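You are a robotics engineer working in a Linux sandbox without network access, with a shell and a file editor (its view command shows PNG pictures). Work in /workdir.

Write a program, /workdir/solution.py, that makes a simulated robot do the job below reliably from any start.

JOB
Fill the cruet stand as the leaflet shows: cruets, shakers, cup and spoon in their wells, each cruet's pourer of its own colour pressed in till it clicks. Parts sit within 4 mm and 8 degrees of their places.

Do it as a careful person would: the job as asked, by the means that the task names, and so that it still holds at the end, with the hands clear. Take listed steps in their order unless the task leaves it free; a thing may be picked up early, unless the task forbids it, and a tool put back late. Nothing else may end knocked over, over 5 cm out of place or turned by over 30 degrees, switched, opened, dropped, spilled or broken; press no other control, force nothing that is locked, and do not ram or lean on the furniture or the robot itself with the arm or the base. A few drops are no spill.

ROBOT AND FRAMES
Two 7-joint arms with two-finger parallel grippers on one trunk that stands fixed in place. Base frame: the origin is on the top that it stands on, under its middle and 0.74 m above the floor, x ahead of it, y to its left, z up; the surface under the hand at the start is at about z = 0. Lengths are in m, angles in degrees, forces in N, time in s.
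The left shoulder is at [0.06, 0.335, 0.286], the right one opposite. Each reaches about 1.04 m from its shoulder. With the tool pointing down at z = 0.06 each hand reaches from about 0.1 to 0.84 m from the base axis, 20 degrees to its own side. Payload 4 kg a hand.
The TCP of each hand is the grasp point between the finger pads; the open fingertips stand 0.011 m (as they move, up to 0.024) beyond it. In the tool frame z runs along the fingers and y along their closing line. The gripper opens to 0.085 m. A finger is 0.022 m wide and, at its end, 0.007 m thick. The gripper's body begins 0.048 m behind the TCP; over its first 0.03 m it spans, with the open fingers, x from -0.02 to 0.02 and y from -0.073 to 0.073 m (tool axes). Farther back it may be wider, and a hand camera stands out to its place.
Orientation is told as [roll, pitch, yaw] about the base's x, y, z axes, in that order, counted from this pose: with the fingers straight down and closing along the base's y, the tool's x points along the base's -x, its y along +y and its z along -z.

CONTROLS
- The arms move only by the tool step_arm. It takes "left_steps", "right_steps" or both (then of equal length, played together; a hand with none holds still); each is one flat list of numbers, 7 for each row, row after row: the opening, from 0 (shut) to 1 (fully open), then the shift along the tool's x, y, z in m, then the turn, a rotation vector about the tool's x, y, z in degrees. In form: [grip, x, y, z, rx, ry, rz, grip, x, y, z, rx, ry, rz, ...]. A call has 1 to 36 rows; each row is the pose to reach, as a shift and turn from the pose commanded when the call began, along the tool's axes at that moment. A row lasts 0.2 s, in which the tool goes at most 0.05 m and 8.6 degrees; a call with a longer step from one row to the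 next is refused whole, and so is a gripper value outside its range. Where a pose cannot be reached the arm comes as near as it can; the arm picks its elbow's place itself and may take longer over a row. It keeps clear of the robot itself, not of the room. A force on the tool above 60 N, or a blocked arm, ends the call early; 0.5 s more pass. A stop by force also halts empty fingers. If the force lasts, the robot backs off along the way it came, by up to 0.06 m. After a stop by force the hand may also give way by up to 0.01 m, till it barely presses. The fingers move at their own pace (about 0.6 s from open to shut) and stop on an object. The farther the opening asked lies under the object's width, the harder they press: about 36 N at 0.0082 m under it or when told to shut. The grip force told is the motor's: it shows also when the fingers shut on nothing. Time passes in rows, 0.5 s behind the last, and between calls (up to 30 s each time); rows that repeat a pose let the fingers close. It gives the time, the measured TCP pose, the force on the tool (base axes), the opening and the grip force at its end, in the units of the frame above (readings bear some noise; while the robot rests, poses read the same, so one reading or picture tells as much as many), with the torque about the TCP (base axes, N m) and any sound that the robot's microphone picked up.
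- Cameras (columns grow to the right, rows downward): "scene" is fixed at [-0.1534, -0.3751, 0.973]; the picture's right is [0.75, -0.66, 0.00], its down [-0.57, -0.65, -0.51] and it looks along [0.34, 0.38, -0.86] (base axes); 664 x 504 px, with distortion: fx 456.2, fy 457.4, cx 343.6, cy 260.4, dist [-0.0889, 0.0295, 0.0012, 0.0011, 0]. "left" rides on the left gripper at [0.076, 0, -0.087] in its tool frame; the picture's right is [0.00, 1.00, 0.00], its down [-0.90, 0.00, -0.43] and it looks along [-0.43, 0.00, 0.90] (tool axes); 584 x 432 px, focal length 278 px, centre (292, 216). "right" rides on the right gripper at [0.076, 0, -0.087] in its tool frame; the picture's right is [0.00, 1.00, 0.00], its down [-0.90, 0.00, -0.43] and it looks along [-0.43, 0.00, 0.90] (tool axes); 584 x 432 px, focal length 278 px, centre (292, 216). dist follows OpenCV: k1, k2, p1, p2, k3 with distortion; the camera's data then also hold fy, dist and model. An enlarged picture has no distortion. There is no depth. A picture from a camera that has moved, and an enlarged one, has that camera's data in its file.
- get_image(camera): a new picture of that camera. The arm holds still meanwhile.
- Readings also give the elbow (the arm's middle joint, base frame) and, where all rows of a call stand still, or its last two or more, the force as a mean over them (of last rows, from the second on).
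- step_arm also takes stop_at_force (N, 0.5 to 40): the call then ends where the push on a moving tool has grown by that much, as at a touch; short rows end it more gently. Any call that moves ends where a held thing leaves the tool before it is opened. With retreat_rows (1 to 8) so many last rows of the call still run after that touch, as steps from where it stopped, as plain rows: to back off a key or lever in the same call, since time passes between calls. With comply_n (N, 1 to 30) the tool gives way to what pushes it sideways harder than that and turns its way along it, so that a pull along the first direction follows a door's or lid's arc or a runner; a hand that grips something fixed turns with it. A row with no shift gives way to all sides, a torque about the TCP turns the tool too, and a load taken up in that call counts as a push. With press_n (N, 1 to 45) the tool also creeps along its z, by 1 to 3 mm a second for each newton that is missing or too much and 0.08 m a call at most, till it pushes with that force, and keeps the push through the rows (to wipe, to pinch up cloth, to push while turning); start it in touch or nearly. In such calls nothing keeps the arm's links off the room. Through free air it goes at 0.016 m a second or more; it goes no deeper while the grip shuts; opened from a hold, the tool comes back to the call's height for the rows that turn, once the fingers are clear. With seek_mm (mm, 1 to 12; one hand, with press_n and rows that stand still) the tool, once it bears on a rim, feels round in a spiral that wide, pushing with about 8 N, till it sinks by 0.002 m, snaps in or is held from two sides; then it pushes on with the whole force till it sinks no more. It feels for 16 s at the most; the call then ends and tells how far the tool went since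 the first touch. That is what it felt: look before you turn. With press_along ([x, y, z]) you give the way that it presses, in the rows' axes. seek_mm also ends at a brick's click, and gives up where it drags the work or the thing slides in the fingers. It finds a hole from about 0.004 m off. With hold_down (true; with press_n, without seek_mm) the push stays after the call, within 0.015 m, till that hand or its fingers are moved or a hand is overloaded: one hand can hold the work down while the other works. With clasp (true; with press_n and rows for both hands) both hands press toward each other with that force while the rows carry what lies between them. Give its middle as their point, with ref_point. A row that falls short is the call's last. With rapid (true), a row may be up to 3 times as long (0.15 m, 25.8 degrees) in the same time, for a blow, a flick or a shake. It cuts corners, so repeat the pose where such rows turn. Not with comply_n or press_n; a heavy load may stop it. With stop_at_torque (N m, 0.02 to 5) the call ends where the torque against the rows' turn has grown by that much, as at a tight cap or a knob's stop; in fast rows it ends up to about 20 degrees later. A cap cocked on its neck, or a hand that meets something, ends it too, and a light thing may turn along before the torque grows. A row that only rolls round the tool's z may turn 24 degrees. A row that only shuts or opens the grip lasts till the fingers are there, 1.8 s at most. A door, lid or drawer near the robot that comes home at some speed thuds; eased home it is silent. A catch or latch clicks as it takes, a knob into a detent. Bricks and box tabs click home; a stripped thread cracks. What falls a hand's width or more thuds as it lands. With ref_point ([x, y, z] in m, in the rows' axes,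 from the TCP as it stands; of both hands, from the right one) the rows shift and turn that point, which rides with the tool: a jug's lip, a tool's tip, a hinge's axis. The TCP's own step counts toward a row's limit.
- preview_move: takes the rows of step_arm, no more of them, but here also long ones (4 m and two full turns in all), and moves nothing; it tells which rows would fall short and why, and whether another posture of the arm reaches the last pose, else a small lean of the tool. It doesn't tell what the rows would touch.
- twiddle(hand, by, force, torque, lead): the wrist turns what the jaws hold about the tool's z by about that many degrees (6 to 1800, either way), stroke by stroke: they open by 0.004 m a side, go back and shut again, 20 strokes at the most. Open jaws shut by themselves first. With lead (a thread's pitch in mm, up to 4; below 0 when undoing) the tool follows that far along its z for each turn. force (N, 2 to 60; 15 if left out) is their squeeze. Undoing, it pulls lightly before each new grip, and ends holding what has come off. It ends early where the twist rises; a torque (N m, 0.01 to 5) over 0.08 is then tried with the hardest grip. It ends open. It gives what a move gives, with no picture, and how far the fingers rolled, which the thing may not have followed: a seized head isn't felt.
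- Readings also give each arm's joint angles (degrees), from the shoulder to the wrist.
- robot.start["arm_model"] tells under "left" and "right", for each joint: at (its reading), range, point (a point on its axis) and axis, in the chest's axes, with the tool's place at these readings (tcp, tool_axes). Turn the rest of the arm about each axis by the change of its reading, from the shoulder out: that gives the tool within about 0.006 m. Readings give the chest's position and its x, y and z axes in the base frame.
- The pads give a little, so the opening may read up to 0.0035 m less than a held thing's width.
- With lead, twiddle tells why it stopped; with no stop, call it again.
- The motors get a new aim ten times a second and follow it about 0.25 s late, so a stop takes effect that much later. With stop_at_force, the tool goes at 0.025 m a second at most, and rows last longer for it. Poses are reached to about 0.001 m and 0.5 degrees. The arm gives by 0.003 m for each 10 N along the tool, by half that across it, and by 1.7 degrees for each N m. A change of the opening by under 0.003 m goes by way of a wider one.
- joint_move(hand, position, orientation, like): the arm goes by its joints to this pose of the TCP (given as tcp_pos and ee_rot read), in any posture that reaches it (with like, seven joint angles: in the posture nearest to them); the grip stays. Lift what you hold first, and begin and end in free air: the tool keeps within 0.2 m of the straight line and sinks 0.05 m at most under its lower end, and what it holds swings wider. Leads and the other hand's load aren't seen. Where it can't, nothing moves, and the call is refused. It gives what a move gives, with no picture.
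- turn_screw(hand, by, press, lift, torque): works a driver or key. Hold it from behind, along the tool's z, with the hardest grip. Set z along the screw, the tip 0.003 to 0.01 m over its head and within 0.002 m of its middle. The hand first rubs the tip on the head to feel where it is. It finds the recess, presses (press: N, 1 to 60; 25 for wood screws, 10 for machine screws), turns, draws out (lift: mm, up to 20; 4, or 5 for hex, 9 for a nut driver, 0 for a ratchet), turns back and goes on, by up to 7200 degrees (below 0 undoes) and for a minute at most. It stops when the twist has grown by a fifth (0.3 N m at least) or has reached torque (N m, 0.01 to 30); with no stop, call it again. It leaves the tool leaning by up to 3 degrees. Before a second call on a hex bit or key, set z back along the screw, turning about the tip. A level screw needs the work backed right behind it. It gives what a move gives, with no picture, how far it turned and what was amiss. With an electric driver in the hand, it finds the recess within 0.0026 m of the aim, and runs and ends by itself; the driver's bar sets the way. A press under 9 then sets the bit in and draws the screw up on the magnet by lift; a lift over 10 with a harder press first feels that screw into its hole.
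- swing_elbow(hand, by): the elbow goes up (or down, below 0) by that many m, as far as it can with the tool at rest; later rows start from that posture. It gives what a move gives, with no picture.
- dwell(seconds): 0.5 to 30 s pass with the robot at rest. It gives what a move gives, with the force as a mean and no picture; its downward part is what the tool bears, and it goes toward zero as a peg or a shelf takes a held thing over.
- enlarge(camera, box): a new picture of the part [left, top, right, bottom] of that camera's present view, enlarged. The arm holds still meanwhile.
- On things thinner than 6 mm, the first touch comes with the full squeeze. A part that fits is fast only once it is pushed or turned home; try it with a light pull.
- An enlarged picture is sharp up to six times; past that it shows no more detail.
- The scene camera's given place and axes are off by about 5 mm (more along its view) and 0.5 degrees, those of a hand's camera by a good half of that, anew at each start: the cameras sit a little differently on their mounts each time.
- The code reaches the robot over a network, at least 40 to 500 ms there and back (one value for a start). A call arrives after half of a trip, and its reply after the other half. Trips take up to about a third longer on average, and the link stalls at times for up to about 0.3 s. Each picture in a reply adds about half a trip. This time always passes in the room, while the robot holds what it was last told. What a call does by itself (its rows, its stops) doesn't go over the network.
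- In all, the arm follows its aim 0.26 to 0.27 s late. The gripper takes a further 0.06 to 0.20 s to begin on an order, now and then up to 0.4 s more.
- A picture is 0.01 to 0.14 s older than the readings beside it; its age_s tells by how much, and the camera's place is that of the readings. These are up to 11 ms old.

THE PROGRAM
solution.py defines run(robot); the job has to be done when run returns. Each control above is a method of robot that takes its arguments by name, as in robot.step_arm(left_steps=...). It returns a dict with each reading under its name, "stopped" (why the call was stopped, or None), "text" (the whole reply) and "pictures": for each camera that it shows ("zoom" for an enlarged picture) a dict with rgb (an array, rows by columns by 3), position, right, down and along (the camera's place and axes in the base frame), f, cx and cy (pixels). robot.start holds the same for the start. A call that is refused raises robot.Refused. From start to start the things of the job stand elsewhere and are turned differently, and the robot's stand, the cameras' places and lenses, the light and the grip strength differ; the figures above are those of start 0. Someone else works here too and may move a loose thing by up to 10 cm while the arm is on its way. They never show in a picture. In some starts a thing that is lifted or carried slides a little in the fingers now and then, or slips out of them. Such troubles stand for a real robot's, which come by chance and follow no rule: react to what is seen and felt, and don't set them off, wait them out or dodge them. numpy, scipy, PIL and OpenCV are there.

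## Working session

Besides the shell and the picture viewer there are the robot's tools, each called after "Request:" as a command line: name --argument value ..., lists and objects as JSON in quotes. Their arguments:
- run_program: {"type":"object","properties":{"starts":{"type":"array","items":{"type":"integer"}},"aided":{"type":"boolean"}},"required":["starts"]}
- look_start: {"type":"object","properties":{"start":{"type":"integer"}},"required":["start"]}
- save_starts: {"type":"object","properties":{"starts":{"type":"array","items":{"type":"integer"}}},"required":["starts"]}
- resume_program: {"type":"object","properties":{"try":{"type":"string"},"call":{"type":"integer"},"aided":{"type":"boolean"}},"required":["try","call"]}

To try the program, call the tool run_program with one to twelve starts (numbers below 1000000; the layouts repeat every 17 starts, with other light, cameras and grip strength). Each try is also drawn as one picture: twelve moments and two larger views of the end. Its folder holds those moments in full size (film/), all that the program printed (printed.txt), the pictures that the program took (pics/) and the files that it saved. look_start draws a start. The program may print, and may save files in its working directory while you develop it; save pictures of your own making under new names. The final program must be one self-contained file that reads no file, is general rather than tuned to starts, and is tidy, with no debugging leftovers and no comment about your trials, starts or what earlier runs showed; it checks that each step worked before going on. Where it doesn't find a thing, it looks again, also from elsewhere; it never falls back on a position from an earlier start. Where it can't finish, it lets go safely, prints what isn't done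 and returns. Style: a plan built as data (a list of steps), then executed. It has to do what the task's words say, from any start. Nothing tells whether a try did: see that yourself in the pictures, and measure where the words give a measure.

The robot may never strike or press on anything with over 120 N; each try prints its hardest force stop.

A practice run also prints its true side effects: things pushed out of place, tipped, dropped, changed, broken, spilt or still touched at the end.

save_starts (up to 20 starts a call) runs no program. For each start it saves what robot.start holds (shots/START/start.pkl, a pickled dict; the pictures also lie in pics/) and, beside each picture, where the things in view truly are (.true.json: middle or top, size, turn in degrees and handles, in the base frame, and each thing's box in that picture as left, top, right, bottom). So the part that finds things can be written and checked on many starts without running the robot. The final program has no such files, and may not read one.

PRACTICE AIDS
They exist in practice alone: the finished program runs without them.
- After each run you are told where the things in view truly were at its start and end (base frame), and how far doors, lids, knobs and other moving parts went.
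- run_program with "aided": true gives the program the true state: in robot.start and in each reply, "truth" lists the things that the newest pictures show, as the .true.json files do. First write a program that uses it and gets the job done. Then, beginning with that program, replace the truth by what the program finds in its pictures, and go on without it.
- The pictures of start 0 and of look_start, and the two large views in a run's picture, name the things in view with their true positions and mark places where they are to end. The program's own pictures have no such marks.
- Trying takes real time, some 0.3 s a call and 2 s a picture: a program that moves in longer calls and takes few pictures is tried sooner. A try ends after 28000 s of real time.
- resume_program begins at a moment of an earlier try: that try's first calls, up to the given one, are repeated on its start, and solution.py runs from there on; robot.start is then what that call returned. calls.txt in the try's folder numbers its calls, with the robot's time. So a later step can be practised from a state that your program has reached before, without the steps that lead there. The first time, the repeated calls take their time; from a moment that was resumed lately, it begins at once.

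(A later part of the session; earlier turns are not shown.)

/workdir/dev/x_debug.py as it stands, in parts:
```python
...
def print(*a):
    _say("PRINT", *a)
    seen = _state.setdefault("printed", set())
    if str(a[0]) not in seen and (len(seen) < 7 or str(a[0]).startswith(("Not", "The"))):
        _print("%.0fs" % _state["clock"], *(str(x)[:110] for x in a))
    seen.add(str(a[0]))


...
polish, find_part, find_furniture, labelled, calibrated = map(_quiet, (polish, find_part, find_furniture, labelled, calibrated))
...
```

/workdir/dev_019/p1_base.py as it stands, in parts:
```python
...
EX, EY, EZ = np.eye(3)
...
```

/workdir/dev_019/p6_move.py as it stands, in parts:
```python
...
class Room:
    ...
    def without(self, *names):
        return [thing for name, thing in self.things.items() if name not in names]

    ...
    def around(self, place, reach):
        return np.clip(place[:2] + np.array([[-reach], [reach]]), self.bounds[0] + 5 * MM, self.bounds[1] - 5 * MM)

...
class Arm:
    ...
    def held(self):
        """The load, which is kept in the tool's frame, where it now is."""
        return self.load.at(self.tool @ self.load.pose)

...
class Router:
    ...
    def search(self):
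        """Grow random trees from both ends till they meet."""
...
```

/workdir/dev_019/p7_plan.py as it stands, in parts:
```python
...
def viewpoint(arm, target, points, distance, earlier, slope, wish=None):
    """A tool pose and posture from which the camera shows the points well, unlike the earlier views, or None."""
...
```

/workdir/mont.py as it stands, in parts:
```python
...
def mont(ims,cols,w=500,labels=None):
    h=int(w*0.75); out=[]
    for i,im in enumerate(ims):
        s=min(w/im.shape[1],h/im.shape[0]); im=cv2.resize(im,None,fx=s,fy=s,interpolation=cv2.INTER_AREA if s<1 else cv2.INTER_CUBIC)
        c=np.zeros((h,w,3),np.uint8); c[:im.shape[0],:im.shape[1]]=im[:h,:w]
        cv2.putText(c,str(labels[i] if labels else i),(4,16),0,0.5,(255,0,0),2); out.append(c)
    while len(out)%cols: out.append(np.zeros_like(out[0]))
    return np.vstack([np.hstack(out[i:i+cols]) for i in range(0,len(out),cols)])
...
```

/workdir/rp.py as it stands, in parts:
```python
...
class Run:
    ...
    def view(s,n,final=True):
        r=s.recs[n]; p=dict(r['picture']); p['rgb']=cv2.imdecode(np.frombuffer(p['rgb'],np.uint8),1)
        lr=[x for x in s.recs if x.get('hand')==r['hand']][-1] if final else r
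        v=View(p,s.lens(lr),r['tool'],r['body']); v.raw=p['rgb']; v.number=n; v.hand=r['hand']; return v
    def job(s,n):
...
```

```bash
cd /workdir; ls -la runs/019_start34 | head -20; cat runs/019_start34/printed.txt | tail -20; tail -12 runs/019_start34/log.txt | cut -c1-200; tail -5 runs/019_start34/calls.txt | cut -c1-250; cat lg.sh
```

```text
total 12492
drwxr-xr-x  4 agent agent     4096 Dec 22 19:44 .
drwxr-xr-x 66 agent agent     4096 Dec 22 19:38 ..
-rw-r--r--  1 agent agent     3000 Jan  1  1970 calls.txt
drwxr-xr-x  2 agent agent     4096 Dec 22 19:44 film
-rw-r--r--  1 agent agent  1570100 Jan  1  1970 film.png
-rw-r--r--  1 agent agent     7854 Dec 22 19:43 log.txt
drwxr-xr-x  2 agent agent     4096 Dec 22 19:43 pics
-rw-r--r--  1 agent agent        0 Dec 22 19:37 printed.txt
-rw-r--r--  1 agent agent   122974 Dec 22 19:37 solution.py
-rw-r--r--  1 agent agent 11057584 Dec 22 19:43 views.pkl
 241.2    < find_label balsamic cruet@[390. 538.  59.] err[-0.3  0.1  0. ] tilt 0/0 yaw 0/90.0 = balsamic cruet@[390. 538.  59.] err[-0.3  0.1  0. ] tilt 0/0 yaw 91/90.0  cpu0
 241.2    < refresh [v25,v27] = None  cpu0
 241.2   < look  = [v25,v26,v27,v28]  cpu1
 241.2   < way balsamic cruet@[390. 538.  59.] err[-0.3  0.1  0. ] tilt 0/0 yaw 91/90.0 = Pick(left c2.0 slant0 w26 z127 restNone)  cpu0
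 241.2   > grip balsamic cruet@[390. 538.  59.] err[-0.3  0.1  0. ] tilt 0/0 yaw 91/90.0 Pick(left c2.0 slant0 w26 z127 restNone) [v25,v26,v27,v28]
 251.1    support balsamic cruet@[390. 538.  58.] err[-0.2 -0.  -0.5] tilt 0/0 yaw 91/90.0 [v29] 0.43
 251.1    support balsamic cruet@[390. 538.  58.] err[-0.2 -0.  -0.5] tilt 0/0 yaw 91/90.0 [v25,v26,v27,v28] 0.47
 258.3     call 139 step_arm {'stop_at_force': 5} [389.9 537.3 126.8] F [-0.9, -0.5, -1.4] w37.9  
 260.5    < close_on left = None  cpu0
 263.6   call 142 step_arm {'stop_at_force': 15} [389.5 537.  177. ] F [-0.1, -0.2, -1.4] w26.6  
 263.6   > put left None
 263.6    < choose_place left = [Place(c1.3 [365.  99.  14.] yaw-93),[stand]]  cpu0
145 270.8 s joint_move
146 273.2 s joint_move
147 275.3 s joint_move
148 276.4 s dwell
149 276.6 s enlarge
#!/bin/bash
# lg.sh RUN t0 t1 [exclude-regex]
awk -v a=$2 -v b=$3 '{t=$1+0; if ($1 ~ /^[0-9.]+$/) cur=t; if (cur>=a && cur<=b) print}' /workdir/runs/$1/log.txt | grep -Ev "< (refresh|measure_load|look |bring|overview)|> let_go|${4:-XXXX}" | sed -E 's/ +cpu[0-9]+//; s/ +/ /g; s/step_arm //; s/.stop_at_force.: /f/; s/\[ /[/g' | cut -c1-${W:-190}
```

```bash
cd /workdir && free -m; cat /sys/fs/cgroup/memory.max /sys/fs/cgroup/memory.peak /sys/fs/cgroup/memory.events 2>/dev/null; cat > t36.py <<'E'
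from rp import *
import tracemalloc,resource
R=Run('019_start34'); n=len(R.recs)-1; j=R.job(n); print(R.recs[n]['stack'], 'rss',resource.getrusage(0).ru_maxrss/1e3)
arm=j.arms[0]; held=arm.held
tracemalloc.start(); t=time.time()
points = 0.8 * held.skin[::len(held.skin) // 14 + 1] + 0.2 * held.centre
s=viewpoint(arm.partner,held.centre,points,0.3,[],55); print(time.time()-t,tracemalloc.get_traced_memory()[1]/1e6,'rss',resource.getrusage(0).ru_maxrss/1e3)
tracemalloc.reset_peak(); t=time.time()
V=[R.view(i) for i in range(8)]; print('views',time.time()-t,np.array(tracemalloc.get_traced_memory())/1e6)
tracemalloc.reset_peak(); t=time.time()
find_furniture(j.things['stand'],V,[]); print('furn',time.time()-t,np.array(tracemalloc.get_traced_memory())/1e6)
tracemalloc.reset_peak(); t=time.time()
find_part(j.parts['spoon'],V,j.room.without('spoon'),j.room.around(0*EX,1.0)); print('part',time.time()-t,np.array(tracemalloc.get_traced_memory())/1e6,'rss',resource.getrusage(0).ru_maxrss/1e3)
E
python t36.py
```

```text
               total        used        free      shared  buff/cache   available
Mem:            3984         265        3797          13          91        3719
Swap:              0           0           0
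['seat', 'bring', 'put', 'measure_load'] rss 152.188
1.914710521697998 386.20804 rss 523.568
views 0.23088836669921875 [80.94 89.84]
furn 0.9905290603637695 [ 80.99 151.53]
part 2.5516514778137207 [ 81.02 110.88] rss 523.568
```

```bash
cd /workdir && W=170 bash lg.sh 019_start38 1255 1520 "support|call .*step_arm" | head -70
```

```text
1264.1 polish [v132,v133,v134,v135] [0.44,green pourer@[332. -501. 13.] err[-0.2 -0.2 -0. ] tilt 93/93 yaw -93/-91.0]
1264.1 < way green pourer@[332. -501. 13.] err[-0.2 -0.2 -0. ] tilt 93/93 yaw -93/-91.0 = Pick(right c13.4 slant90 w27 z26 restNone)
1264.1 > grip green pourer@[332. -501. 13.] err[-0.2 -0.2 -0. ] tilt 93/93 yaw -93/-91.0 Pick(right c13.4 slant90 w27 z26 restNone) [v132,v133,v134,v135]
1270.0 < search = [.,.,.,.,.]
1290.1 < close_on right = None
1293.5 > put right None
1293.5 < choose_place right = [Place(c7.3 [357. 158. 117.] yaw-75),[oil cruet]]
1293.5 < search = [.,.,.,.,.,.,.,.,.,.,.,.,.,.,.,.]
1302.3 call 632 joint_move {} [510.1 -201. 493. ] F [-1.2, 1.8, 1.8] w0.2 heard:thud STOP stopped (right hand): the held thing left the tool; the commanded pose is now th
1306.3 PRINT the green pourer slipped out of the fingers
1306.3 > free_hands
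1306.3 > bring green pourer False
1306.3 > look green pourer
1317.4 polish [v137,v138,v139,v140] [0.01,green pourer@[532. -205. 29.] err[-191.7 273.2 16. ] tilt 27/93 yaw -90/-2.0]
1317.4 find_part [v137,v138,v139,v140] [0.00,green pourer@[530. -205. 28.] err[-194.3 273.3 15.2] tilt 33/93 yaw -92/-2.0]
1326.9 polish [v137..v142] [0.01,green pourer@[532. -205. 29.] err[-191.9 273.3 15.7] tilt 28/93 yaw -91/-2.0]
1326.9 find_part [v137..v142] [0.02,green pourer@[594. -300. 12.] err[-130. 178.4 -1. ] tilt 85/93 yaw 0/-2.0]
1340.9 polish [v139..v144] [0.01,green pourer@[528. -204. 30.] err[-195.6 273.6 16.9] tilt 149/93 yaw -150/-2.0]
1340.9 find_part [v139..v144] [0.00,green pourer@[530. -205. 28.] err[-194.3 273.3 15.2] tilt 33/93 yaw -92/-2.0]
1340.9 > overview
1407.0 > search [green pourer] [v145..v152] []
1407.0 find_part [v145..v152] [0.12,green pourer@[330. 132. 69.] err[-393.7 610.2 55.8] tilt 172/93 yaw 2/-2.0]
1407.0 < search = None 
 green pourer MISSING
1407.0 > overview
1472.4 > search [green pourer] [v153..v160] []
1472.4 find_part [v153..v160] [0.36,green pourer@[725. -479. 13.] err[0.7 -0.6 -0.5] tilt 93/93 yaw 179/-2.0]
1472.4 < search = None 
 green pourer@[725. -479. 13.] err[0.7 -0.6 -0.5] tilt 93/93 yaw 179/-2.0
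1497.5 polish [v161,v162,v163,v164] [0.40,green pourer@[724. -477. 13.] err[-0.2 0.5 0.2] tilt 93/93 yaw 178/-2.0]
1497.5 < way green pourer@[724. -477. 13.] err[-0.2 0.5 0.2] tilt 93/93 yaw 178/-2.0 = None
1497.5 > clear_round [green pourer@[357. 158. 146.] err[-367.2 636. 133.3] tilt 0/93 yaw -90/-2.0,green pourer@[724. -477. 13.] err[-0.2 0.5 0.2] tilt 93/93 yaw 178/-2.0]
1497.5 < clear_round = False
1497.5 PRINT no way to take the green pourer
1497.5 > free_hands
1502.9 > bring green pourer False
1502.9 > look green pourer
```

```bash
cd /workdir && W=200 bash lg.sh 019_start42 1290 1400 "support|call .*step_arm" | head -30; cat > t37.py <<'E'
from rp import *
import os
WALL=[-.554,-.704,-.452,-.602,-.554,-.554,-.554,-.656,-.755,-.605,-.554,-.653,-.653,-.656,-.503,-.455,-.653]
for d in sorted(glob.glob('runs/%s_start*'%sys.argv[1])):
    R=Run(os.path.basename(d)); print(d,R.layout,np.round(R.recs[-1]['bounds'].ravel()*1e3),WALL[R.layout])
E
python t37.py 019
```

```text
1295.7 polish [v143,v144,v145,v146] [0.39,pepper shaker@[262. 60. 46.] err[-0. -0.6 -0.5] tilt 0/0 yaw 0/22.0]
1295.7 < way pepper shaker@[262. 60. 46.] err[-0. -0.6 -0.5] tilt 0/0 yaw 0/22.0 = Pick(left c1.8 slant0 w35 z65 restNone)
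1295.7 > grip pepper shaker@[262. 60. 46.] err[-0. -0.6 -0.5] tilt 0/0 yaw 0/22.0 Pick(left c1.8 slant0 w35 z65 restNone) [v143,v144,v145,v146]
1312.3 < close_on left = None
1315.6 > put left None
1315.6 < choose_place left = [Place(c1.0 [97. -86. 14.] yaw-84),[stand]]
1328.7 load v150 best 0.00 moved [-0.2 0.4 0.4] 0.1deg w34.4 pepper shaker@[97. -86. 99.] err[-0. 0.4 0.4] tilt 0/0 yaw -84/-62.0 
1328.7 < check_stand [v150] = None
1328.7 > lower left P[98. -86. 14.] 0.02
1337.8 < lower = True
1342.6 < put = True
1342.6 < sitting pepper shaker = pepper shaker@[97. -86. 49.] err[0.3 -0.4 0.2] tilt 1/0 yaw -84/-62.0
1342.6 > seat [cup]
1342.6 > bring cup False
1342.6 > look cup
1342.6 < search = [.,.,.,.,.,.,.,.,.,.,.,.,.,.,.]
1367.0 polish [v153,v154,v155,v156] [0.38,cup@[469. -537. 40.] err[0.2 -0.1 0. ] tilt 0/0 yaw 27/7.0]
1367.0 < way cup@[469. -537. 40.] err[0.2 -0.1 0. ] tilt 0/0 yaw 27/7.0 = None
1367.0 > clear_round [cup@[290. -111. 42.] err[-179. 426.2 2. ] tilt 0/0 yaw 171/7.0,cup@[469. -537. 40.] err[0.2 -0.1 0. ] tilt 0/0 yaw 27/7.0]
1367.0 < clear_round = False
1367.0 PRINT no way to take the cup
1367.0 > free_hands
1371.0 > bring cup False
1371.0 > look cup
1381.2 polish [v157,v158,v159,v160] [0.35,cup@[470. -537. 40.] err[0.5 -0.1 0. ] tilt 0/0 yaw 27/7.0]
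1381.2 find_part [v157,v158,v159,v160] [0.35,cup@[470. -537. 40.] err[0.5 -0.1 0. ] tilt 0/0 yaw -92/7.0]
1381.2 < way cup@[470. -537. 40.] err[0.5 -0.1 0. ] tilt 0/0 yaw 27/7.0 = None
1381.2 > clear_round [cup@[290. -111. 42.] err[-179. 426.2 2. ] tilt 0/0 yaw 171/7.0,cup@[470. -537. 40.] err[0.5 -0.1 0. ] tilt 0/0 yaw 27/7.0]
1381.2 < clear_round = False
1381.2 PRINT no way to take the cup
runs/019_start34 0 [   0. -551.  723.  658.] -0.554
runs/019_start35 1 [   0. -701.  732.  520.] -0.704
runs/019_start36 2 [   0. -458.  727.  757.] -0.452
runs/019_start37 3 [   0. -605.  726.  607.] -0.602
runs/019_start38 4 [   0. -554.  715.  658.] -0.554
runs/019_start41 7 [   0. -647.  721.  559.] -0.656
runs/019_start42 8 [   0. -758.  471.  463.] -0.755
runs/019_start44 10 [   0. -557.  737.  658.] -0.554
runs/019_start46 12 [   0. -659.  711.  556.] -0.653
runs/019_start47 13 [   0. -650.  715.  559.] -0.656
runs/019_start49 15 [   0. -455.  712.  754.] -0.455
runs/019_start50 16 [   0. -665.  722.  556.] -0.653
```

```bash
cd /workdir && for s in 36 44; do echo == $s; grep -n "stopped on its way" runs/019_start$s/log.txt | head -2; done; W=220 bash lg.sh 019_start36 205 235 "support"; echo; W=220 bash lg.sh 019_start44 1700 1771 "support|sitting"
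```

```text
== 36
75: 221.4  PRINT the left arm was stopped on its way
== 44
542:1735.0   PRINT the right arm was stopped on its way
 208.6 call 101 {f5} [347.8 357.3 137.8] F [-0.4, -0.3, -0.4] w37.9 
 211.3 < close_on left = None
 214.4 call 104 {f15} [347.6 357.4 188.9] F [0.0, -0.5, -1.5] w26.7 
 214.4 > put left None
 214.4 < choose_place left = [Place(c1.5 [441. 84. 14.] yaw-179),[stand]]
 219.5 PRINT the oil cruet slipped out of the fingers
 219.5 > free_hands
 219.5 > bring oil cruet False
 219.5 > look oil cruet
 220.5 call 107 joint_move {} [347.3 357.1 236.6] F [0.2, -0.5, 0.1] w0.0 STOP stopped (left hand): the held thing left the tool; the commanded pose is now the measured one
 221.4 PRINT the left arm was stopped on its way
 221.4 > free_hands
 221.4 > bring oil cruet False
 221.4 > look oil cruet
 233.6 polish [v21,v22,v23,v24] [0.04,oil cruet@[346. 356. 71.] err[-81.6 -3.6 37. ] tilt 0/90 yaw -37/-88.0]
 233.6 find_part [v21,v22,v23,v24] [0.45,oil cruet@[428. 360. 33.] err[-0.5 -0.1 -0.7] tilt 90/90 yaw -87/-88.0]

1709.4 < check_stand [v180,v181,v182,v183] = None
1709.4 labelled [v180,v181,v182,v183] [oil cruet@[317. 56. 71.] err[-0.3 -0.5 -1.5] tilt 0/0 yaw -173/-172.0,0.47]
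1709.4 < find_label oil cruet@[317. 56. 71.] err[-0.3 -0.5 -1.5] tilt 0/0 yaw -171/-172.0 = oil cruet@[317. 56. 71.] err[-0.3 -0.5 -1.5] tilt 0/0 yaw -173/-172.0
1709.4 labelled [v180,v181,v182,v183] [balsamic cruet@[249. 48. 73.] err[-0.4 0.4 -0.1] tilt 0/0 yaw -174/-174.0,0.90]
1709.4 < find_label balsamic cruet@[249. 48. 73.] err[-0.4 0.4 -0.1] tilt 0/0 yaw -174/-174.0 = balsamic cruet@[249. 48. 73.] err[-0.4 0.4 -0.1] tilt 0/0 yaw -174/-174.0
1709.4 labelled [v180,v181,v182,v183] [lemon cruet@[182. 38. 73.] err[-0.6 0.1 0.1] tilt 1/0 yaw -173/-173.0,0.29]
1709.4 < search = [.,.,.,.,.]
1718.1 labelled [v180..v184] [lemon cruet@[182. 38. 73.] err[-0.6 0.1 0.1] tilt 1/0 yaw -173/-173.0,0.29]
1718.1 < search = [.,.,.,.,.,.,.,.,.,.,.,.,.,.,.,.,.,.,.,.,.,.,.,.]
1733.8 call 920 joint_move {} [-81.4 -53.3 781.9] F [0.0, -0.5, -0.1] w23.5 STOP stopped (right hand): the arm was blocked (arm near the robot's body); the commanded pose is now the measured one
1735.0 PRINT the right arm was stopped on its way
1735.0 > free_hands
1735.0 < search = [.,.,.]
1756.9 < check_stand [v185..v190] = None
1756.9 > finish
1756.9 > free_hands
1771.0 PRINT The cruet stand is filled.
1771.0 FINAL oil cruet 1.7 0 0.0
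1771.0 FINAL balsamic cruet 0.9 0 -2.0
1771.0 FINAL lemon cruet 0.4 0 -1.0
1771.0 FINAL syrup cruet 0.9 0 -3.0
1771.0 FINAL green pourer 1.7 0 105.0
1771.0 FINAL purple pourer 0.9 0 26.0
1771.0 FINAL yellow pourer 0.4 0 -25.0
1771.0 FINAL orange pourer 0.9 0 -146.0
1771.0 FINAL salt shaker 2.5 0 62.0
1771.0 FINAL pepper shaker 0.6 0 126.0
1771.0 FINAL cup 0.3 0 -32.0
1771.0 FINAL spoon 2.1 0 0.0
```

```bash
cd /workdir && cat dev/p3_arm.py; grep -E "^9(0[5-9]|1|2[0-5])" runs/019_start44/calls.txt | tr '\n' ';'; grep -n "find_furniture" runs/019_start42/log.txt | cut -c1-200
```

```text
# ---------------------------------------------------------------- the robot's own body
# A capsule is a row of two end points and a radius.

HANDS = ("left", "right")
DOWN = np.diag([-1.0, 1.0, -1.0])
FULL_OPENING = 85 * MM
TRUNK = np.array([(0, 0, 10, 0, 0, 40, 52), (50, -6, 102, -95, -6, 102, 22), (50, 6, 102, -95, 6, 102, 22),
                  (0, 0, 110, -190, 0, 800, 20)]) * MM


def other(hand):
    return HANDS[hand == "left"]


def fingertip(width):
    """How far the fingertips stand beyond the TCP at this opening."""
    return np.sqrt((57.15 * MM) ** 2 - (width / 2 - 6 * MM) ** 2) - 33.15 * MM


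def finger_capsules(width):
    h, t = width / 2 / MM, fingertip(width) / MM
    bend_y, bend_z = np.interp(h, [0, 42.5], [56, 62]), np.interp(h, [0, 42.5], [-60, -88])
    one = np.array(
        [(x, h + 3.5, t - 3, x, h + 3.5, t - 36, 3.5) for x in (-8, 0, 8)]
        + [(x, h + 7, t - 14, x, h + 9, t - 38, 6) for x in (-5.5, 5.5)]
        + [(x, h + 9, t - 45, x, 13, -72, 8) for x in (-11, 11)]
        + [(0, h + 12, t - 44, 0, h + 22, t - 50, 11), (0, h + 22, t - 50, 0, bend_y, bend_z, 11),
           (0, bend_y, bend_z, 0, 31, -88, 11)])
    return np.vstack([one, one * [1, -1, 1, 1, -1, 1, 1]]) * MM


PALM = np.array([(0, -24, -68, 0, 24, -68, 21), (0, -24, -88, 0, 24, -88, 23), (0, 0, -120, 0, 0, -150, 42),
                 (-41, 0, -92, -41, 0, -105, 20)]) * MM
CAMERA_BODY = np.array([(81, 0, -97, 50, 0, -120, 22), (56, -28, -150, 56, 28, -150, 27)]) * MM
BULK = np.array([(0, -50, -70, 0, 50, -70, 28), (0, 0, 0, 0, 0, -150, 40), (75, 0, -100, 50, 0, -150, 38)]) * MM


def placed(pose, capsules):
    return np.hstack([carry(pose, capsules[:, :3]), carry(pose, capsules[:, 3:6]), capsules[:, 6:]])


def beads(capsules):
    """Spheres (rows of a centre and a radius) that fill capsules."""
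    rows = []
    for capsule in capsules:
        a, b, radius = capsule[:3], capsule[3:6], capsule[6]
        count = int(np.ceil(norm(b - a) / max(radius, 7 * MM))) + 1
        rows.append(np.column_stack([np.linspace(a, b, count), np.full(count, radius)]))
    return np.vstack(rows)


def hand_capsules(width):
    return np.vstack([finger_capsules(width), PALM, CAMERA_BODY])


def hand_beads(width):
    """The gripper as spheres, with a margin on its body."""
    return np.vstack([beads(finger_capsules(width)), beads(np.vstack([PALM, CAMERA_BODY])) + [0, 0, 0, 5 * MM]])


class Kinematics:
    """One arm's joints, with the wrist always bent the same way; every method takes many postures at once."""
    LINK_RADII = np.array([52, 56, 50, 46]) * MM

    def __init__(self, start, hand):
        model = start["arm_model"][hand]
        chest = frame(start["chest position"], np.transpose(start["chest axes"]))
        self.rest, self.limits = np.array(model["at"]), np.array(model["range"])
        self.limits[5, 0] = 6
        self.points = carry(chest, np.array(model["point"]))
        self.axes = unit(model["axis"]) @ chest[:3, :3].T
        self.tool = chest @ frame(model["tcp"], np.transpose(model["tool_axes"]))
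        points, axes, self.upright = self.forward(np.zeros(7))
        self.signs = np.sign(axes @ (EY + EZ))
        self.shoulder = np.append(points[0, :2], points[1, 2])
        self.upper, self.fore, self.hand = np.diff([*points[1::2, 2], self.upright[2, 3]])

    def forward(self, q):
        """Points on the joints' axes, these axes, and the tool's pose."""
        a, skews = np.radians(q - self.rest)[..., None, None], np.moveaxis(SKEW @ self.axes.T, -1, 0)
        spins = np.eye(3) + np.sin(a) * skews + (1 - np.cos(a)) * (skews @ skews)
        moves = frame(self.points - (spins @ self.points[..., None])[..., 0], spins)
        for i in range(1, 7):
            moves[..., i, :, :] = moves[..., i - 1, :, :] @ moves[..., i, :, :]
        points, axes = ((moves[..., :3, :3] @ v[..., None])[..., 0] for v in (self.points, self.axes))
        return points + moves[..., :3, 3], axes, moves[..., 6, :, :] @ self.tool

    def skeleton(self, q):
        """Foot, shoulder, elbow, wrist and flange, and the tool's pose."""
        points, _, tool = self.forward(q)
        fixed = np.broadcast_to([self.shoulder * [1, 1, 0], self.shoulder], q.shape[:-1] + (2, 3))
        flange = carry(tool, np.array([[0, 0, -0.16]]))
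        return np.concatenate([fixed, points[..., 3:6:2, :], flange], -2), tool

    def capsules(self, q):
        joints = self.skeleton(q)[0]
        return np.column_stack([joints[:-1], joints[1:], self.LINK_RADII])

    def follow(self, q, goal, rounds=3):
        """The postures that the arm slides into on its way from q to nearby tool poses."""
        for _ in range(rounds):
            points, axes, tool = self.forward(q)
            rates = np.concatenate([np.cross(axes, tool[..., None, :3, 3] - points), axes], -1)
            error = np.concatenate([goal[..., :3, 3] - tool[..., :3, 3],
                                    np.cross(tool[..., :3, :3], goal[..., :3, :3], axis=-2).sum(-1) / 2], -1)
            pull = np.linalg.solve(np.swapaxes(rates, -1, -2) @ rates + 1e-5 * np.eye(6), error[..., None])
            q = q + np.degrees(rates @ pull)[..., 0]
        return q

    def slack(self, q):
        """Degrees left to the nearest joint limit."""
        return np.minimum(q - self.limits[:, 0], self.limits[:, 1] - q).min(-1)

    def may_reach(self, goal):
        span = norm(goal[..., :3, 3] - self.hand * goal[..., :3, 2] - self.shoulder)
        return (span > 0.25) & (span < self.upper + self.fore - 0.012)

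    def postures(self, goal, swings=np.arange(-75, 76, 15)):
        """All postures for one tool pose, with the elbow swung by these angles from the top."""
        if not self.may_reach(goal):
            return np.zeros((0, 7))
        wrist = goal[:3, 3] - self.hand * goal[:3, 2] - self.shoulder
        span, along = norm(wrist), unit(wrist)
        foot = (self.upper ** 2 - self.fore ** 2 + span ** 2) / (2 * span)
        top = unit(EZ - along[2] * along) * np.sqrt(self.upper ** 2 - foot ** 2)
        elbow = foot * along + turn(along, swings) @ top

        def aim(direction, side):
            return (np.degrees(np.arctan2(side * direction[:, 1], side * direction[:, 0])),
                    side * angle(direction, EZ))

        found = []
        for shoulder_side in (1, -1):
            q1, q2 = aim(elbow, shoulder_side)
            spin = turn(EZ, q1) @ turn(EY, q2)
            q3, q4 = aim(np.einsum("nji,nj->ni", spin, wrist - elbow), 1)
            left = np.swapaxes(spin @ turn(EZ, q3) @ turn(EY, q4), 1, 2) @ goal[:3, :3] @ self.upright[:3, :3].T
            q5, q6 = aim(left[:, :, 2], self.signs[5])
            q7 = aim(left[:, 2] * [-1, 1, 1], self.signs[5])[0]
            found.append(np.stack([q1, q2, q3, q4, q5, q6, q7], 1) * self.signs)
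        q = np.vstack(found)
        q = self.follow(q[self.slack(q) > 0], goal, 2)
        return q[(self.slack(q) > 3) & (norm(self.forward(q)[2][:, :3, 3] - goal[:3, 3]) < MM)]
91 197.0 s step_arm;905 1703.2 s enlarge;906 1705.8 s joint_move;907 1708.1 s joint_move;908 1709.4 s dwell;909 1709.7 s get_image;910 1710.2 s enlarge;911 1714.0 s joint_move;912 1716.8 s joint_move;913 1718.1 s dwell;914 1718.4 s enlarge;915 1723.5 s joint_move;916 1725.6 s joint_move;917 1728.0 s joint_move;918 1730.2 s joint_move;919 1732.6 s joint_move;920 1733.8 s joint_move;921 1735.0 s joint_move;922 1737.6 s joint_move;923 1739.6 s joint_move;924 1741.7 s joint_move;925 1743.0 s dwell;4:  61.6  find_furniture [v0..v7] [0.41,stand@[ 191. -133.   19.] err[-1.3 -1.4  0. ] tilt 0/0 yaw 171/171.0]
5:  61.6  find_furniture [v0..v7] [0.18,drying board@[365. 142.  18.] err[ -4.2 632.1   0. ] tilt 0/0 yaw 4/-92.0]
6:  61.6  find_furniture [v0..v7] [0.09,bamboo board@[ 370. -439.    6.] err[   5.8 -582.3    0. ] tilt 0/0 yaw -90/-85.0]
7:  61.6  find_furniture [v0..v7] [0.08,leaflet@[317. 483. 133.] err[-308.3  600.6   -0.5] tilt 0/0 yaw -73/-89.0]
11: 122.1   find_furniture [v0..v13] [0.44,stand@[ 191. -132.   19.] err[-1.3 -0.4  0. ] tilt 0/0 yaw 171/171.0]
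13: 122.1  find_furniture [v0..v13] [0.38,drying board@[ 369. -488.   18.] err[-0.2  2.1  0. ] tilt 0/0 yaw -92/-92.0]
14: 122.1  find_furniture [v0..v13] [0.39,bamboo board@[366. 144.   6.] err[1.6 0.8 0. ] tilt 0/0 yaw -175/-85.0]
15: 122.1  find_furniture [v0..v13] [0.37,leaflet@[ 627. -118.  132.] err[ 2.2  0.1 -0.5] tilt 0/0 yaw -89/-89.0]
296: 846.0     find_furniture [v95,v96] [0.29,stand@[ 191. -132.   19.] err[-0.5  0.3  0. ] tilt 0/0 yaw 171/171.0]
```

View /workdir/runs/019_start44/film.png

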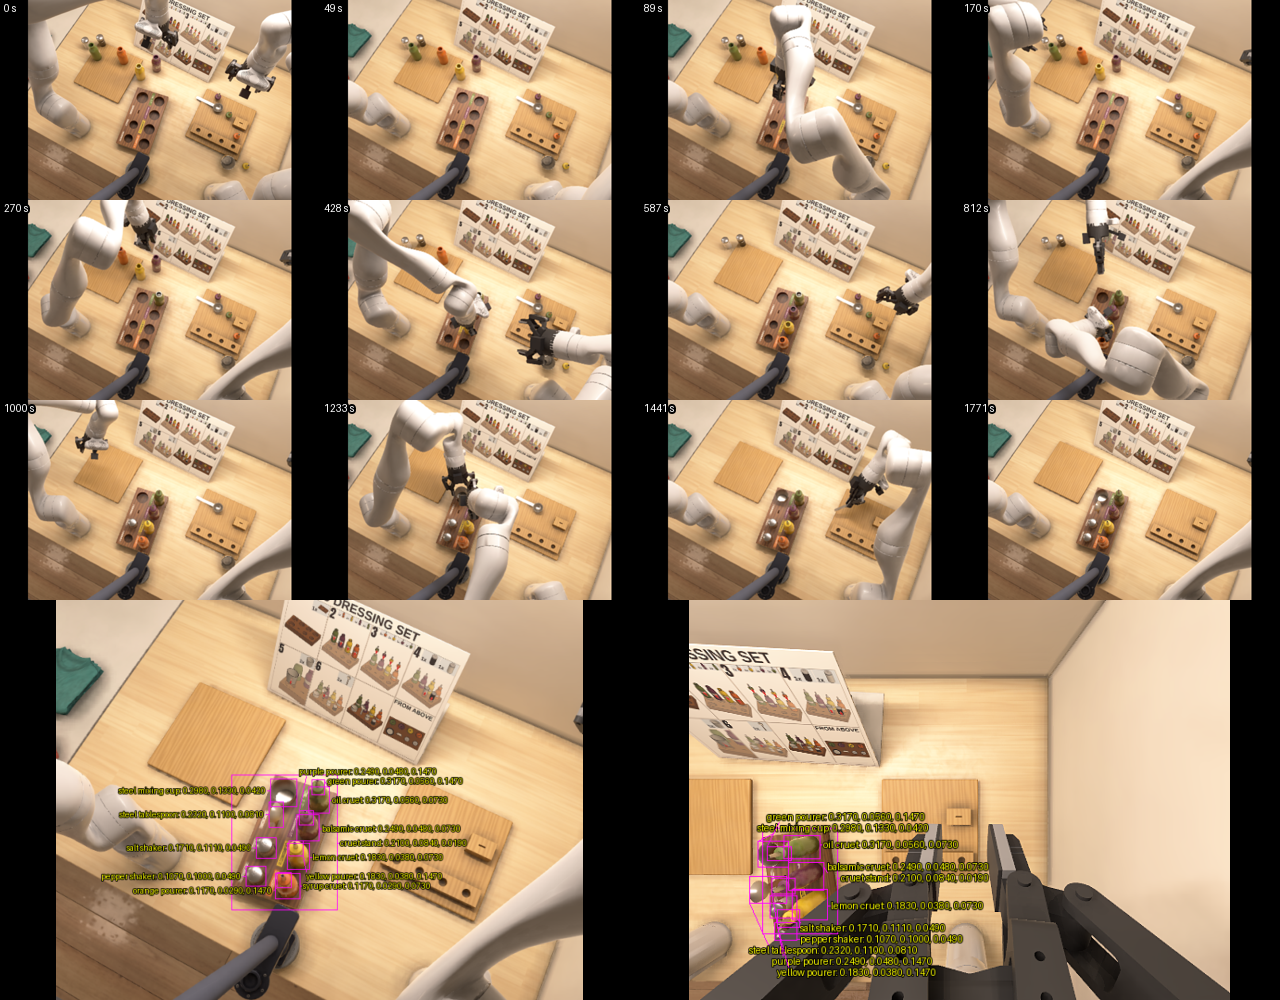

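```bash
cd /workdir && python - <<'E'
from rp import *
R=Run('019_start42')
ims=[R.view(n).raw[...,::-1] for n in range(8)]
cv2.imwrite('tmp/m.png',mont(ims,4,400,[str(i) for i in range(8)]))
for r in (R.recs[8],R.recs[11],R.recs[-2],R.recs[-4]): print(r['hand'],r['balance'])
E
cat dev/p4_vision.py | sed -n 1,130p
```

```text
right (array([0.3 , 0.41, 4.97]), 2)
left (array([0.35, 0.38, 4.58]), 2)
right (array([0.39, 0.46, 4.83], dtype=float32), 1.0)
right (array([0.39, 0.46, 4.83], dtype=float32), 1.0)


# ---------------------------------------------------------------- pictures

class Thing:
    """A shape with patches of known tone (the first is the most telling) and, once found, a pose."""

    def __init__(self, name, shape, paint, pose=None):
        self.name, self.shape, self.paint, self.pose = name, shape, paint, pose
        if pose is not None:
            self.centre, self.skin = carry(pose, shape.centre[None])[0], carry(pose, shape.skin)
            self.low, self.high = self.skin.min(0) - MM, self.skin.max(0) + MM

    def at(self, pose):
        return Thing(self.name, self.shape, self.paint, pose)

    def spun(self, spin, shift=0):
        """The thing turned about its centre, and shifted."""
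        return self.at(frame(self.centre + shift, spin) @ shifted(self.pose, -self.centre))

    def distance(self, points):
        return self.shape.distance(local(self.pose, points))


# A tone is a band of colours from dark to bright, each as log(red / green), log(green / blue) and
# log(green) less those of the stand's wood, and the band's spread in the first two.
TONES = {
    "table": ((-0.12, 0.01, 0.0), (-0.24, -0.15, 0.95), 0.015, 0.035),
    "bamboo": ((-0.05, 0.19, -0.3), (-0.11, 0.04, 0.65), 0.012, 0.04),
    "walnut": ((0.07, 0.16, -0.8), (-0.05, -0.1, 0.35), 0.015, 0.06),
    "green": ((-0.36, 0.24, -0.45), (-0.36, 0.1, 0.4), 0.04, 0.1),
    "purple": ((0.12, -0.48, -0.9), (0.02, -0.4, 0.2), 0.06, 0.08),
    "yellow": ((-0.12, 0.72, 0.0), (-0.16, 0.52, 0.85), 0.025, 0.15),
    "orange": ((0.28, 0.44, -0.35), (0.17, 0.12, 0.4), 0.03, 0.11),
    "steel": ((-0.17, -0.12, -0.5), (-0.37, -0.38, 1.1), 0.015, 0.07),
    "white": ((-0.22, -0.17, 0.25), (-0.33, -0.31, 1.0), 0.015, 0.04),
    "black": ((-0.17, -0.08, -1.1), (-0.2, -0.1, -0.1), 0.02, 0.15),
}
BACKGROUND = {"table": 2.0, "bamboo": 1.0, "walnut": 1.0}
TONE_CELL, TONE_LOW, TONE_CELLS = np.array([0.0125, 0.025, 0.08]), np.array([-0.3, -0.4, 2.9]), (104, 88, 36)


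def colour(rgb):
    logs = np.log(rgb + 8)
    return np.stack([logs[..., 0] - logs[..., 1], logs[..., 1] - logs[..., 2], logs[..., 1]], -1)


def tone_cells(rgb):
    cells = ((colour(rgb) - TONE_LOW) / TONE_CELL).astype(int)
    return np.ravel_multi_index(np.moveaxis(cells, -1, 0), TONE_CELLS, mode="clip")


class Lens:
    """A hand camera: where it sits on its gripper, how far its focal length is off, and how it shows colours."""

    def __init__(self, picture, tool):
        axes = np.transpose([picture["right"], picture["down"], picture["along"]])
        self.mount = inverse(tool) @ frame(picture["position"], Rotation.from_matrix(axes).as_matrix())
        self.size, self.focal = np.array(picture["rgb"].shape[1::-1]), picture["f"]
        self.stretch, self.palette = 1.0, {}

    def pixels(self, tool, points):
        seen = local(tool @ self.mount, points)
        return self.size / 2 + self.focal * seen[:, :2] / np.maximum(seen[:, 2:], 0.02)

    def balance(self, wood, doubt=1.0):
        """Tabulate how likely each colour is each tone, given the colour that the stand's wood has here."""
        random, counts = np.random.default_rng(0), {}
        for name, (dark, bright, red_spread, blue_spread) in TONES.items():
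            share, (red, blue, light) = random.random((60000, 1)), random.normal(size=(3, 60000)) * doubt
            blue *= blue_spread
            band = wood + dark + share * np.subtract(bright, dark)
            red, blue, green = (band + np.column_stack([red * red_spread + 0.3 * blue, blue, 0.06 * light])).T
            rgb = np.clip(np.exp(np.column_stack([green + red, green, green - blue])) - 8, 0, 255)
            cells = np.bincount(tone_cells(rgb), minlength=np.prod(TONE_CELLS)).reshape(TONE_CELLS)
            counts[name] = ndimage.gaussian_filter(cells.astype(np.float32), 0.8).ravel()
        for name, count in counts.items():
            rivals = sum(counts[rival] * weight for rival, weight in BACKGROUND.items() if rival != name)
            self.palette[name] = count / (count + rivals + 0.3)


def sample(image, pixels):
    pixels = np.nan_to_num(pixels).astype(np.float32)
    values = cv2.remap(image, pixels.reshape(len(pixels), -1, 2), None, cv2.INTER_LINEAR, borderMode=cv2.BORDER_REPLICATE)
    return values.reshape(pixels.shape[:-1] + image.shape[2:])


class View:
    """One picture of a hand camera, with the robot's own body masked out."""
    CONTRAST = np.array([[0.2, 0.3, 0.1], [1.0, -1.0, 0.0], [0.0, 0.8, -0.8]], np.float32)
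    AROUND = unit([p for p in grid(*[(-1, 0, 1)] * 3) if p.any()])

    def __init__(self, picture, lens, tool, body):
        self.lens, self.tool, self.focal = lens, tool, picture["f"]
        self.middle = np.array([picture["cx"], picture["cy"]]) - 0.5
        self.rgb = cv2.GaussianBlur(np.asarray(picture["rgb"], np.float32), (0, 0), 0.8)
        self.features = self.rgb @ self.CONTRAST.T * np.float32(150 / np.percentile(self.rgb[..., 1], 75))
        self.body, self.cells = body, tone_cells(self.rgb)
        self.mask()

    def mask(self):
        """Note for each pixel how far the view is free of the robot."""
        pieces = [np.array(ends)[:, None] + self.AROUND * capsule[6] * 1.08 for capsule in self.body
                  for ends in itertools.pairwise(np.linspace(capsule[:3], capsule[3:6], 4))]
        depths = local(self.pose, np.mean(pieces, (1, 2)))[:, 2]
        self.range = np.full(self.rgb.shape[:2], 9, np.float32)
        for i in np.argsort(-depths):
            self.paint_over(self.range, pieces[i], depths[i])
        self.range = cv2.erode(np.pad(self.range[3:-3, 3:-3], 3), np.ones((5, 5), np.uint8))
        self.open = np.uint8(self.range == 9)

    def paint_over(self, mask, points, value=0):
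        points = points[local(self.pose, points)[..., 2] > 0.02]
        if len(points) > 2:
            cv2.fillConvexPoly(mask, cv2.convexHull(np.rint(self.project(points)).astype(np.int32)), value)

    @property
    def pose(self):
        return self.tool @ self.lens.mount

    @property
    def f(self):
        return self.focal * self.lens.stretch

    def tone(self, name):
        return self.lens.palette[name][self.cells]

    def cell_at(self, points):
        return tone_cells(sample(self.rgb, self.project(points)))
```

View /workdir/tmp/m.png

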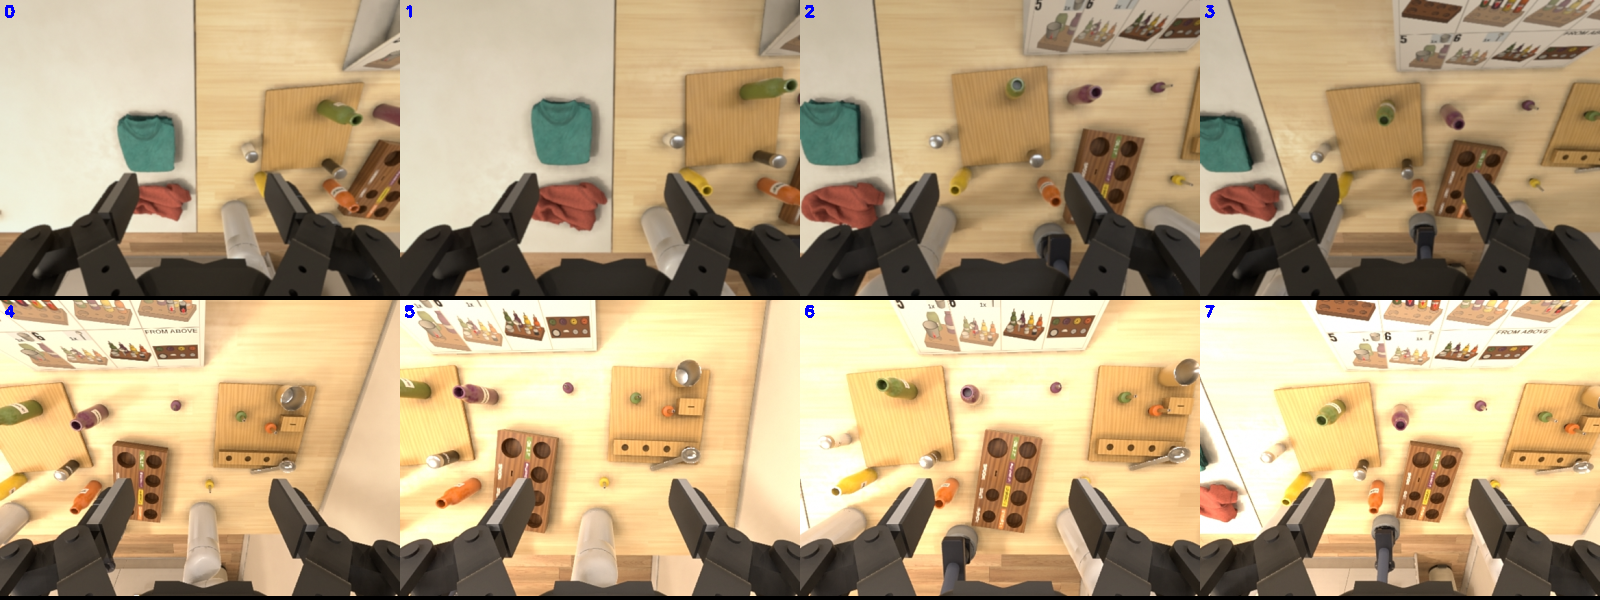

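```bash
cd /workdir && cat > t38.py <<'E'
from rp import *
import os,re
for d in sorted(glob.glob('runs/01[789]_start*')):
    L=open(d+'/log.txt').read().splitlines()
    ev=[i for i,l in enumerate(L) if 'slipped out' in l]
    if not ev: continue
    R=Run(os.path.basename(d))
    for i in ev[:4]:
        t=float(L[i].split()[0]); name=L[i].split('the ')[1].split(' slipped')[0]
        t0=[float(l.split()[0]) for l in L[:i] if 'close_on' in l or '> put' in l][-1]
        calls=[l for l in L[max(0,i-3):i+8] if 'left the tool' in l]
        p=re.search(r'\[([^\]]*)\] F',calls[0]).group(1) if calls else '?'
        tn={'cup':'steel mixing cup','spoon':'steel tablespoon'}.get(name,name)
        after=[r['truth'][tn] for r in R.recs if t+10<r['clock']<t+45 and tn in r['truth']]
        before=[r['truth'][tn] for r in R.recs if r['clock']<t0 and tn in r['truth']]
        print(d[5:],name,'dt%.0f'%(t-t0),'from',np.round(np.array(before[-1]['centre'])*1e3),'at',' '.join(p.split()),'->',(np.round(np.array(after[-1]['centre'])*1e3),after[-1]['tilt']) if after else None)
E
python t38.py
```

```text
017_start0 spoon dt44 from [ 288. -117.   25.] at 436.8 84.5 365.1 -> (array([512., 161.,  46.]), 127)
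017_start12 spoon dt62 from [ 161. -218.    4.] at 149.8 -212. 72.9 -> (array([ 180., -235.,    4.]), 82)
017_start14 purple pourer dt6 from [ 424. -330.   29.] at 273.2 146.2 200. -> (array([274., 145., 186.]), 3)
017_start14 cup dt3 from [ 199. -317.   28.] at 221.7 -325.2 247.4 -> (array([ 214., -361.,   28.]), 0)
017_start14 spoon dt4 from [ 380. -160.   16.] at 381.5 -149.4 232.4 -> (array([ 376., -212.,   73.]), 97)
017_start2 syrup cruet dt57 from [435. 168.  73.] at 419.5 126.2 122.4 -> (array([403., 136.,  60.]), 89)
017_start2 salt shaker dt4 from [ 341. -122.   30.] at 341.4 -145.2 166.2 -> (array([ 336., -148.,   30.]), 90)
017_start7 lemon cruet dt70 from [206. 342.  59.] at 206.5 342.6 167.8 -> (array([206., 343., 103.]), 1)
017_start9 yellow pourer dt3 from [ 150. -374.   29.] at 292.1 -206.3 176.9 -> (array([  56., -349.,   13.]), 93)
018_start12 syrup cruet dt6 from [270. 213.  71.] at 270.8 213.7 171.2 -> (array([270., 212.,  71.]), 0)
018_start9 oil cruet dt6 from [316. 474.  59.] at 317.2 473.9 161.4 -> (array([279., 121., 124.]), 0)
019_start36 oil cruet dt5 from [348. 358.  71.] at 347.3 357.1 236.6 -> (array([428., 360.,  34.]), 90)
019_start38 green pourer dt13 from [ 332. -501.   13.] at 510.1 -201. 493. -> (array([ 724., -478.,   13.]), 93)
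019_start44 pepper shaker dt8 from [469. 453.  47.] at 468. 460.3 125.6 -> (array([467., 453.,  47.]), 0)
019_start49 yellow pourer dt8 from [451. -13.  29.] at 359.7 106. 138.4 -> (array([389., -21.,  16.]), 81)
019_start50 lemon cruet dt7 from [465. 455.  22.] at 465.4 457.8 78. -> (array([439., 454.,  22.]), 90)
019_start50 cup dt8 from [ 255. -485.   28.] at 331.8 -287.7 123. -> (array([ 321., -309.,   40.]), 0)
```

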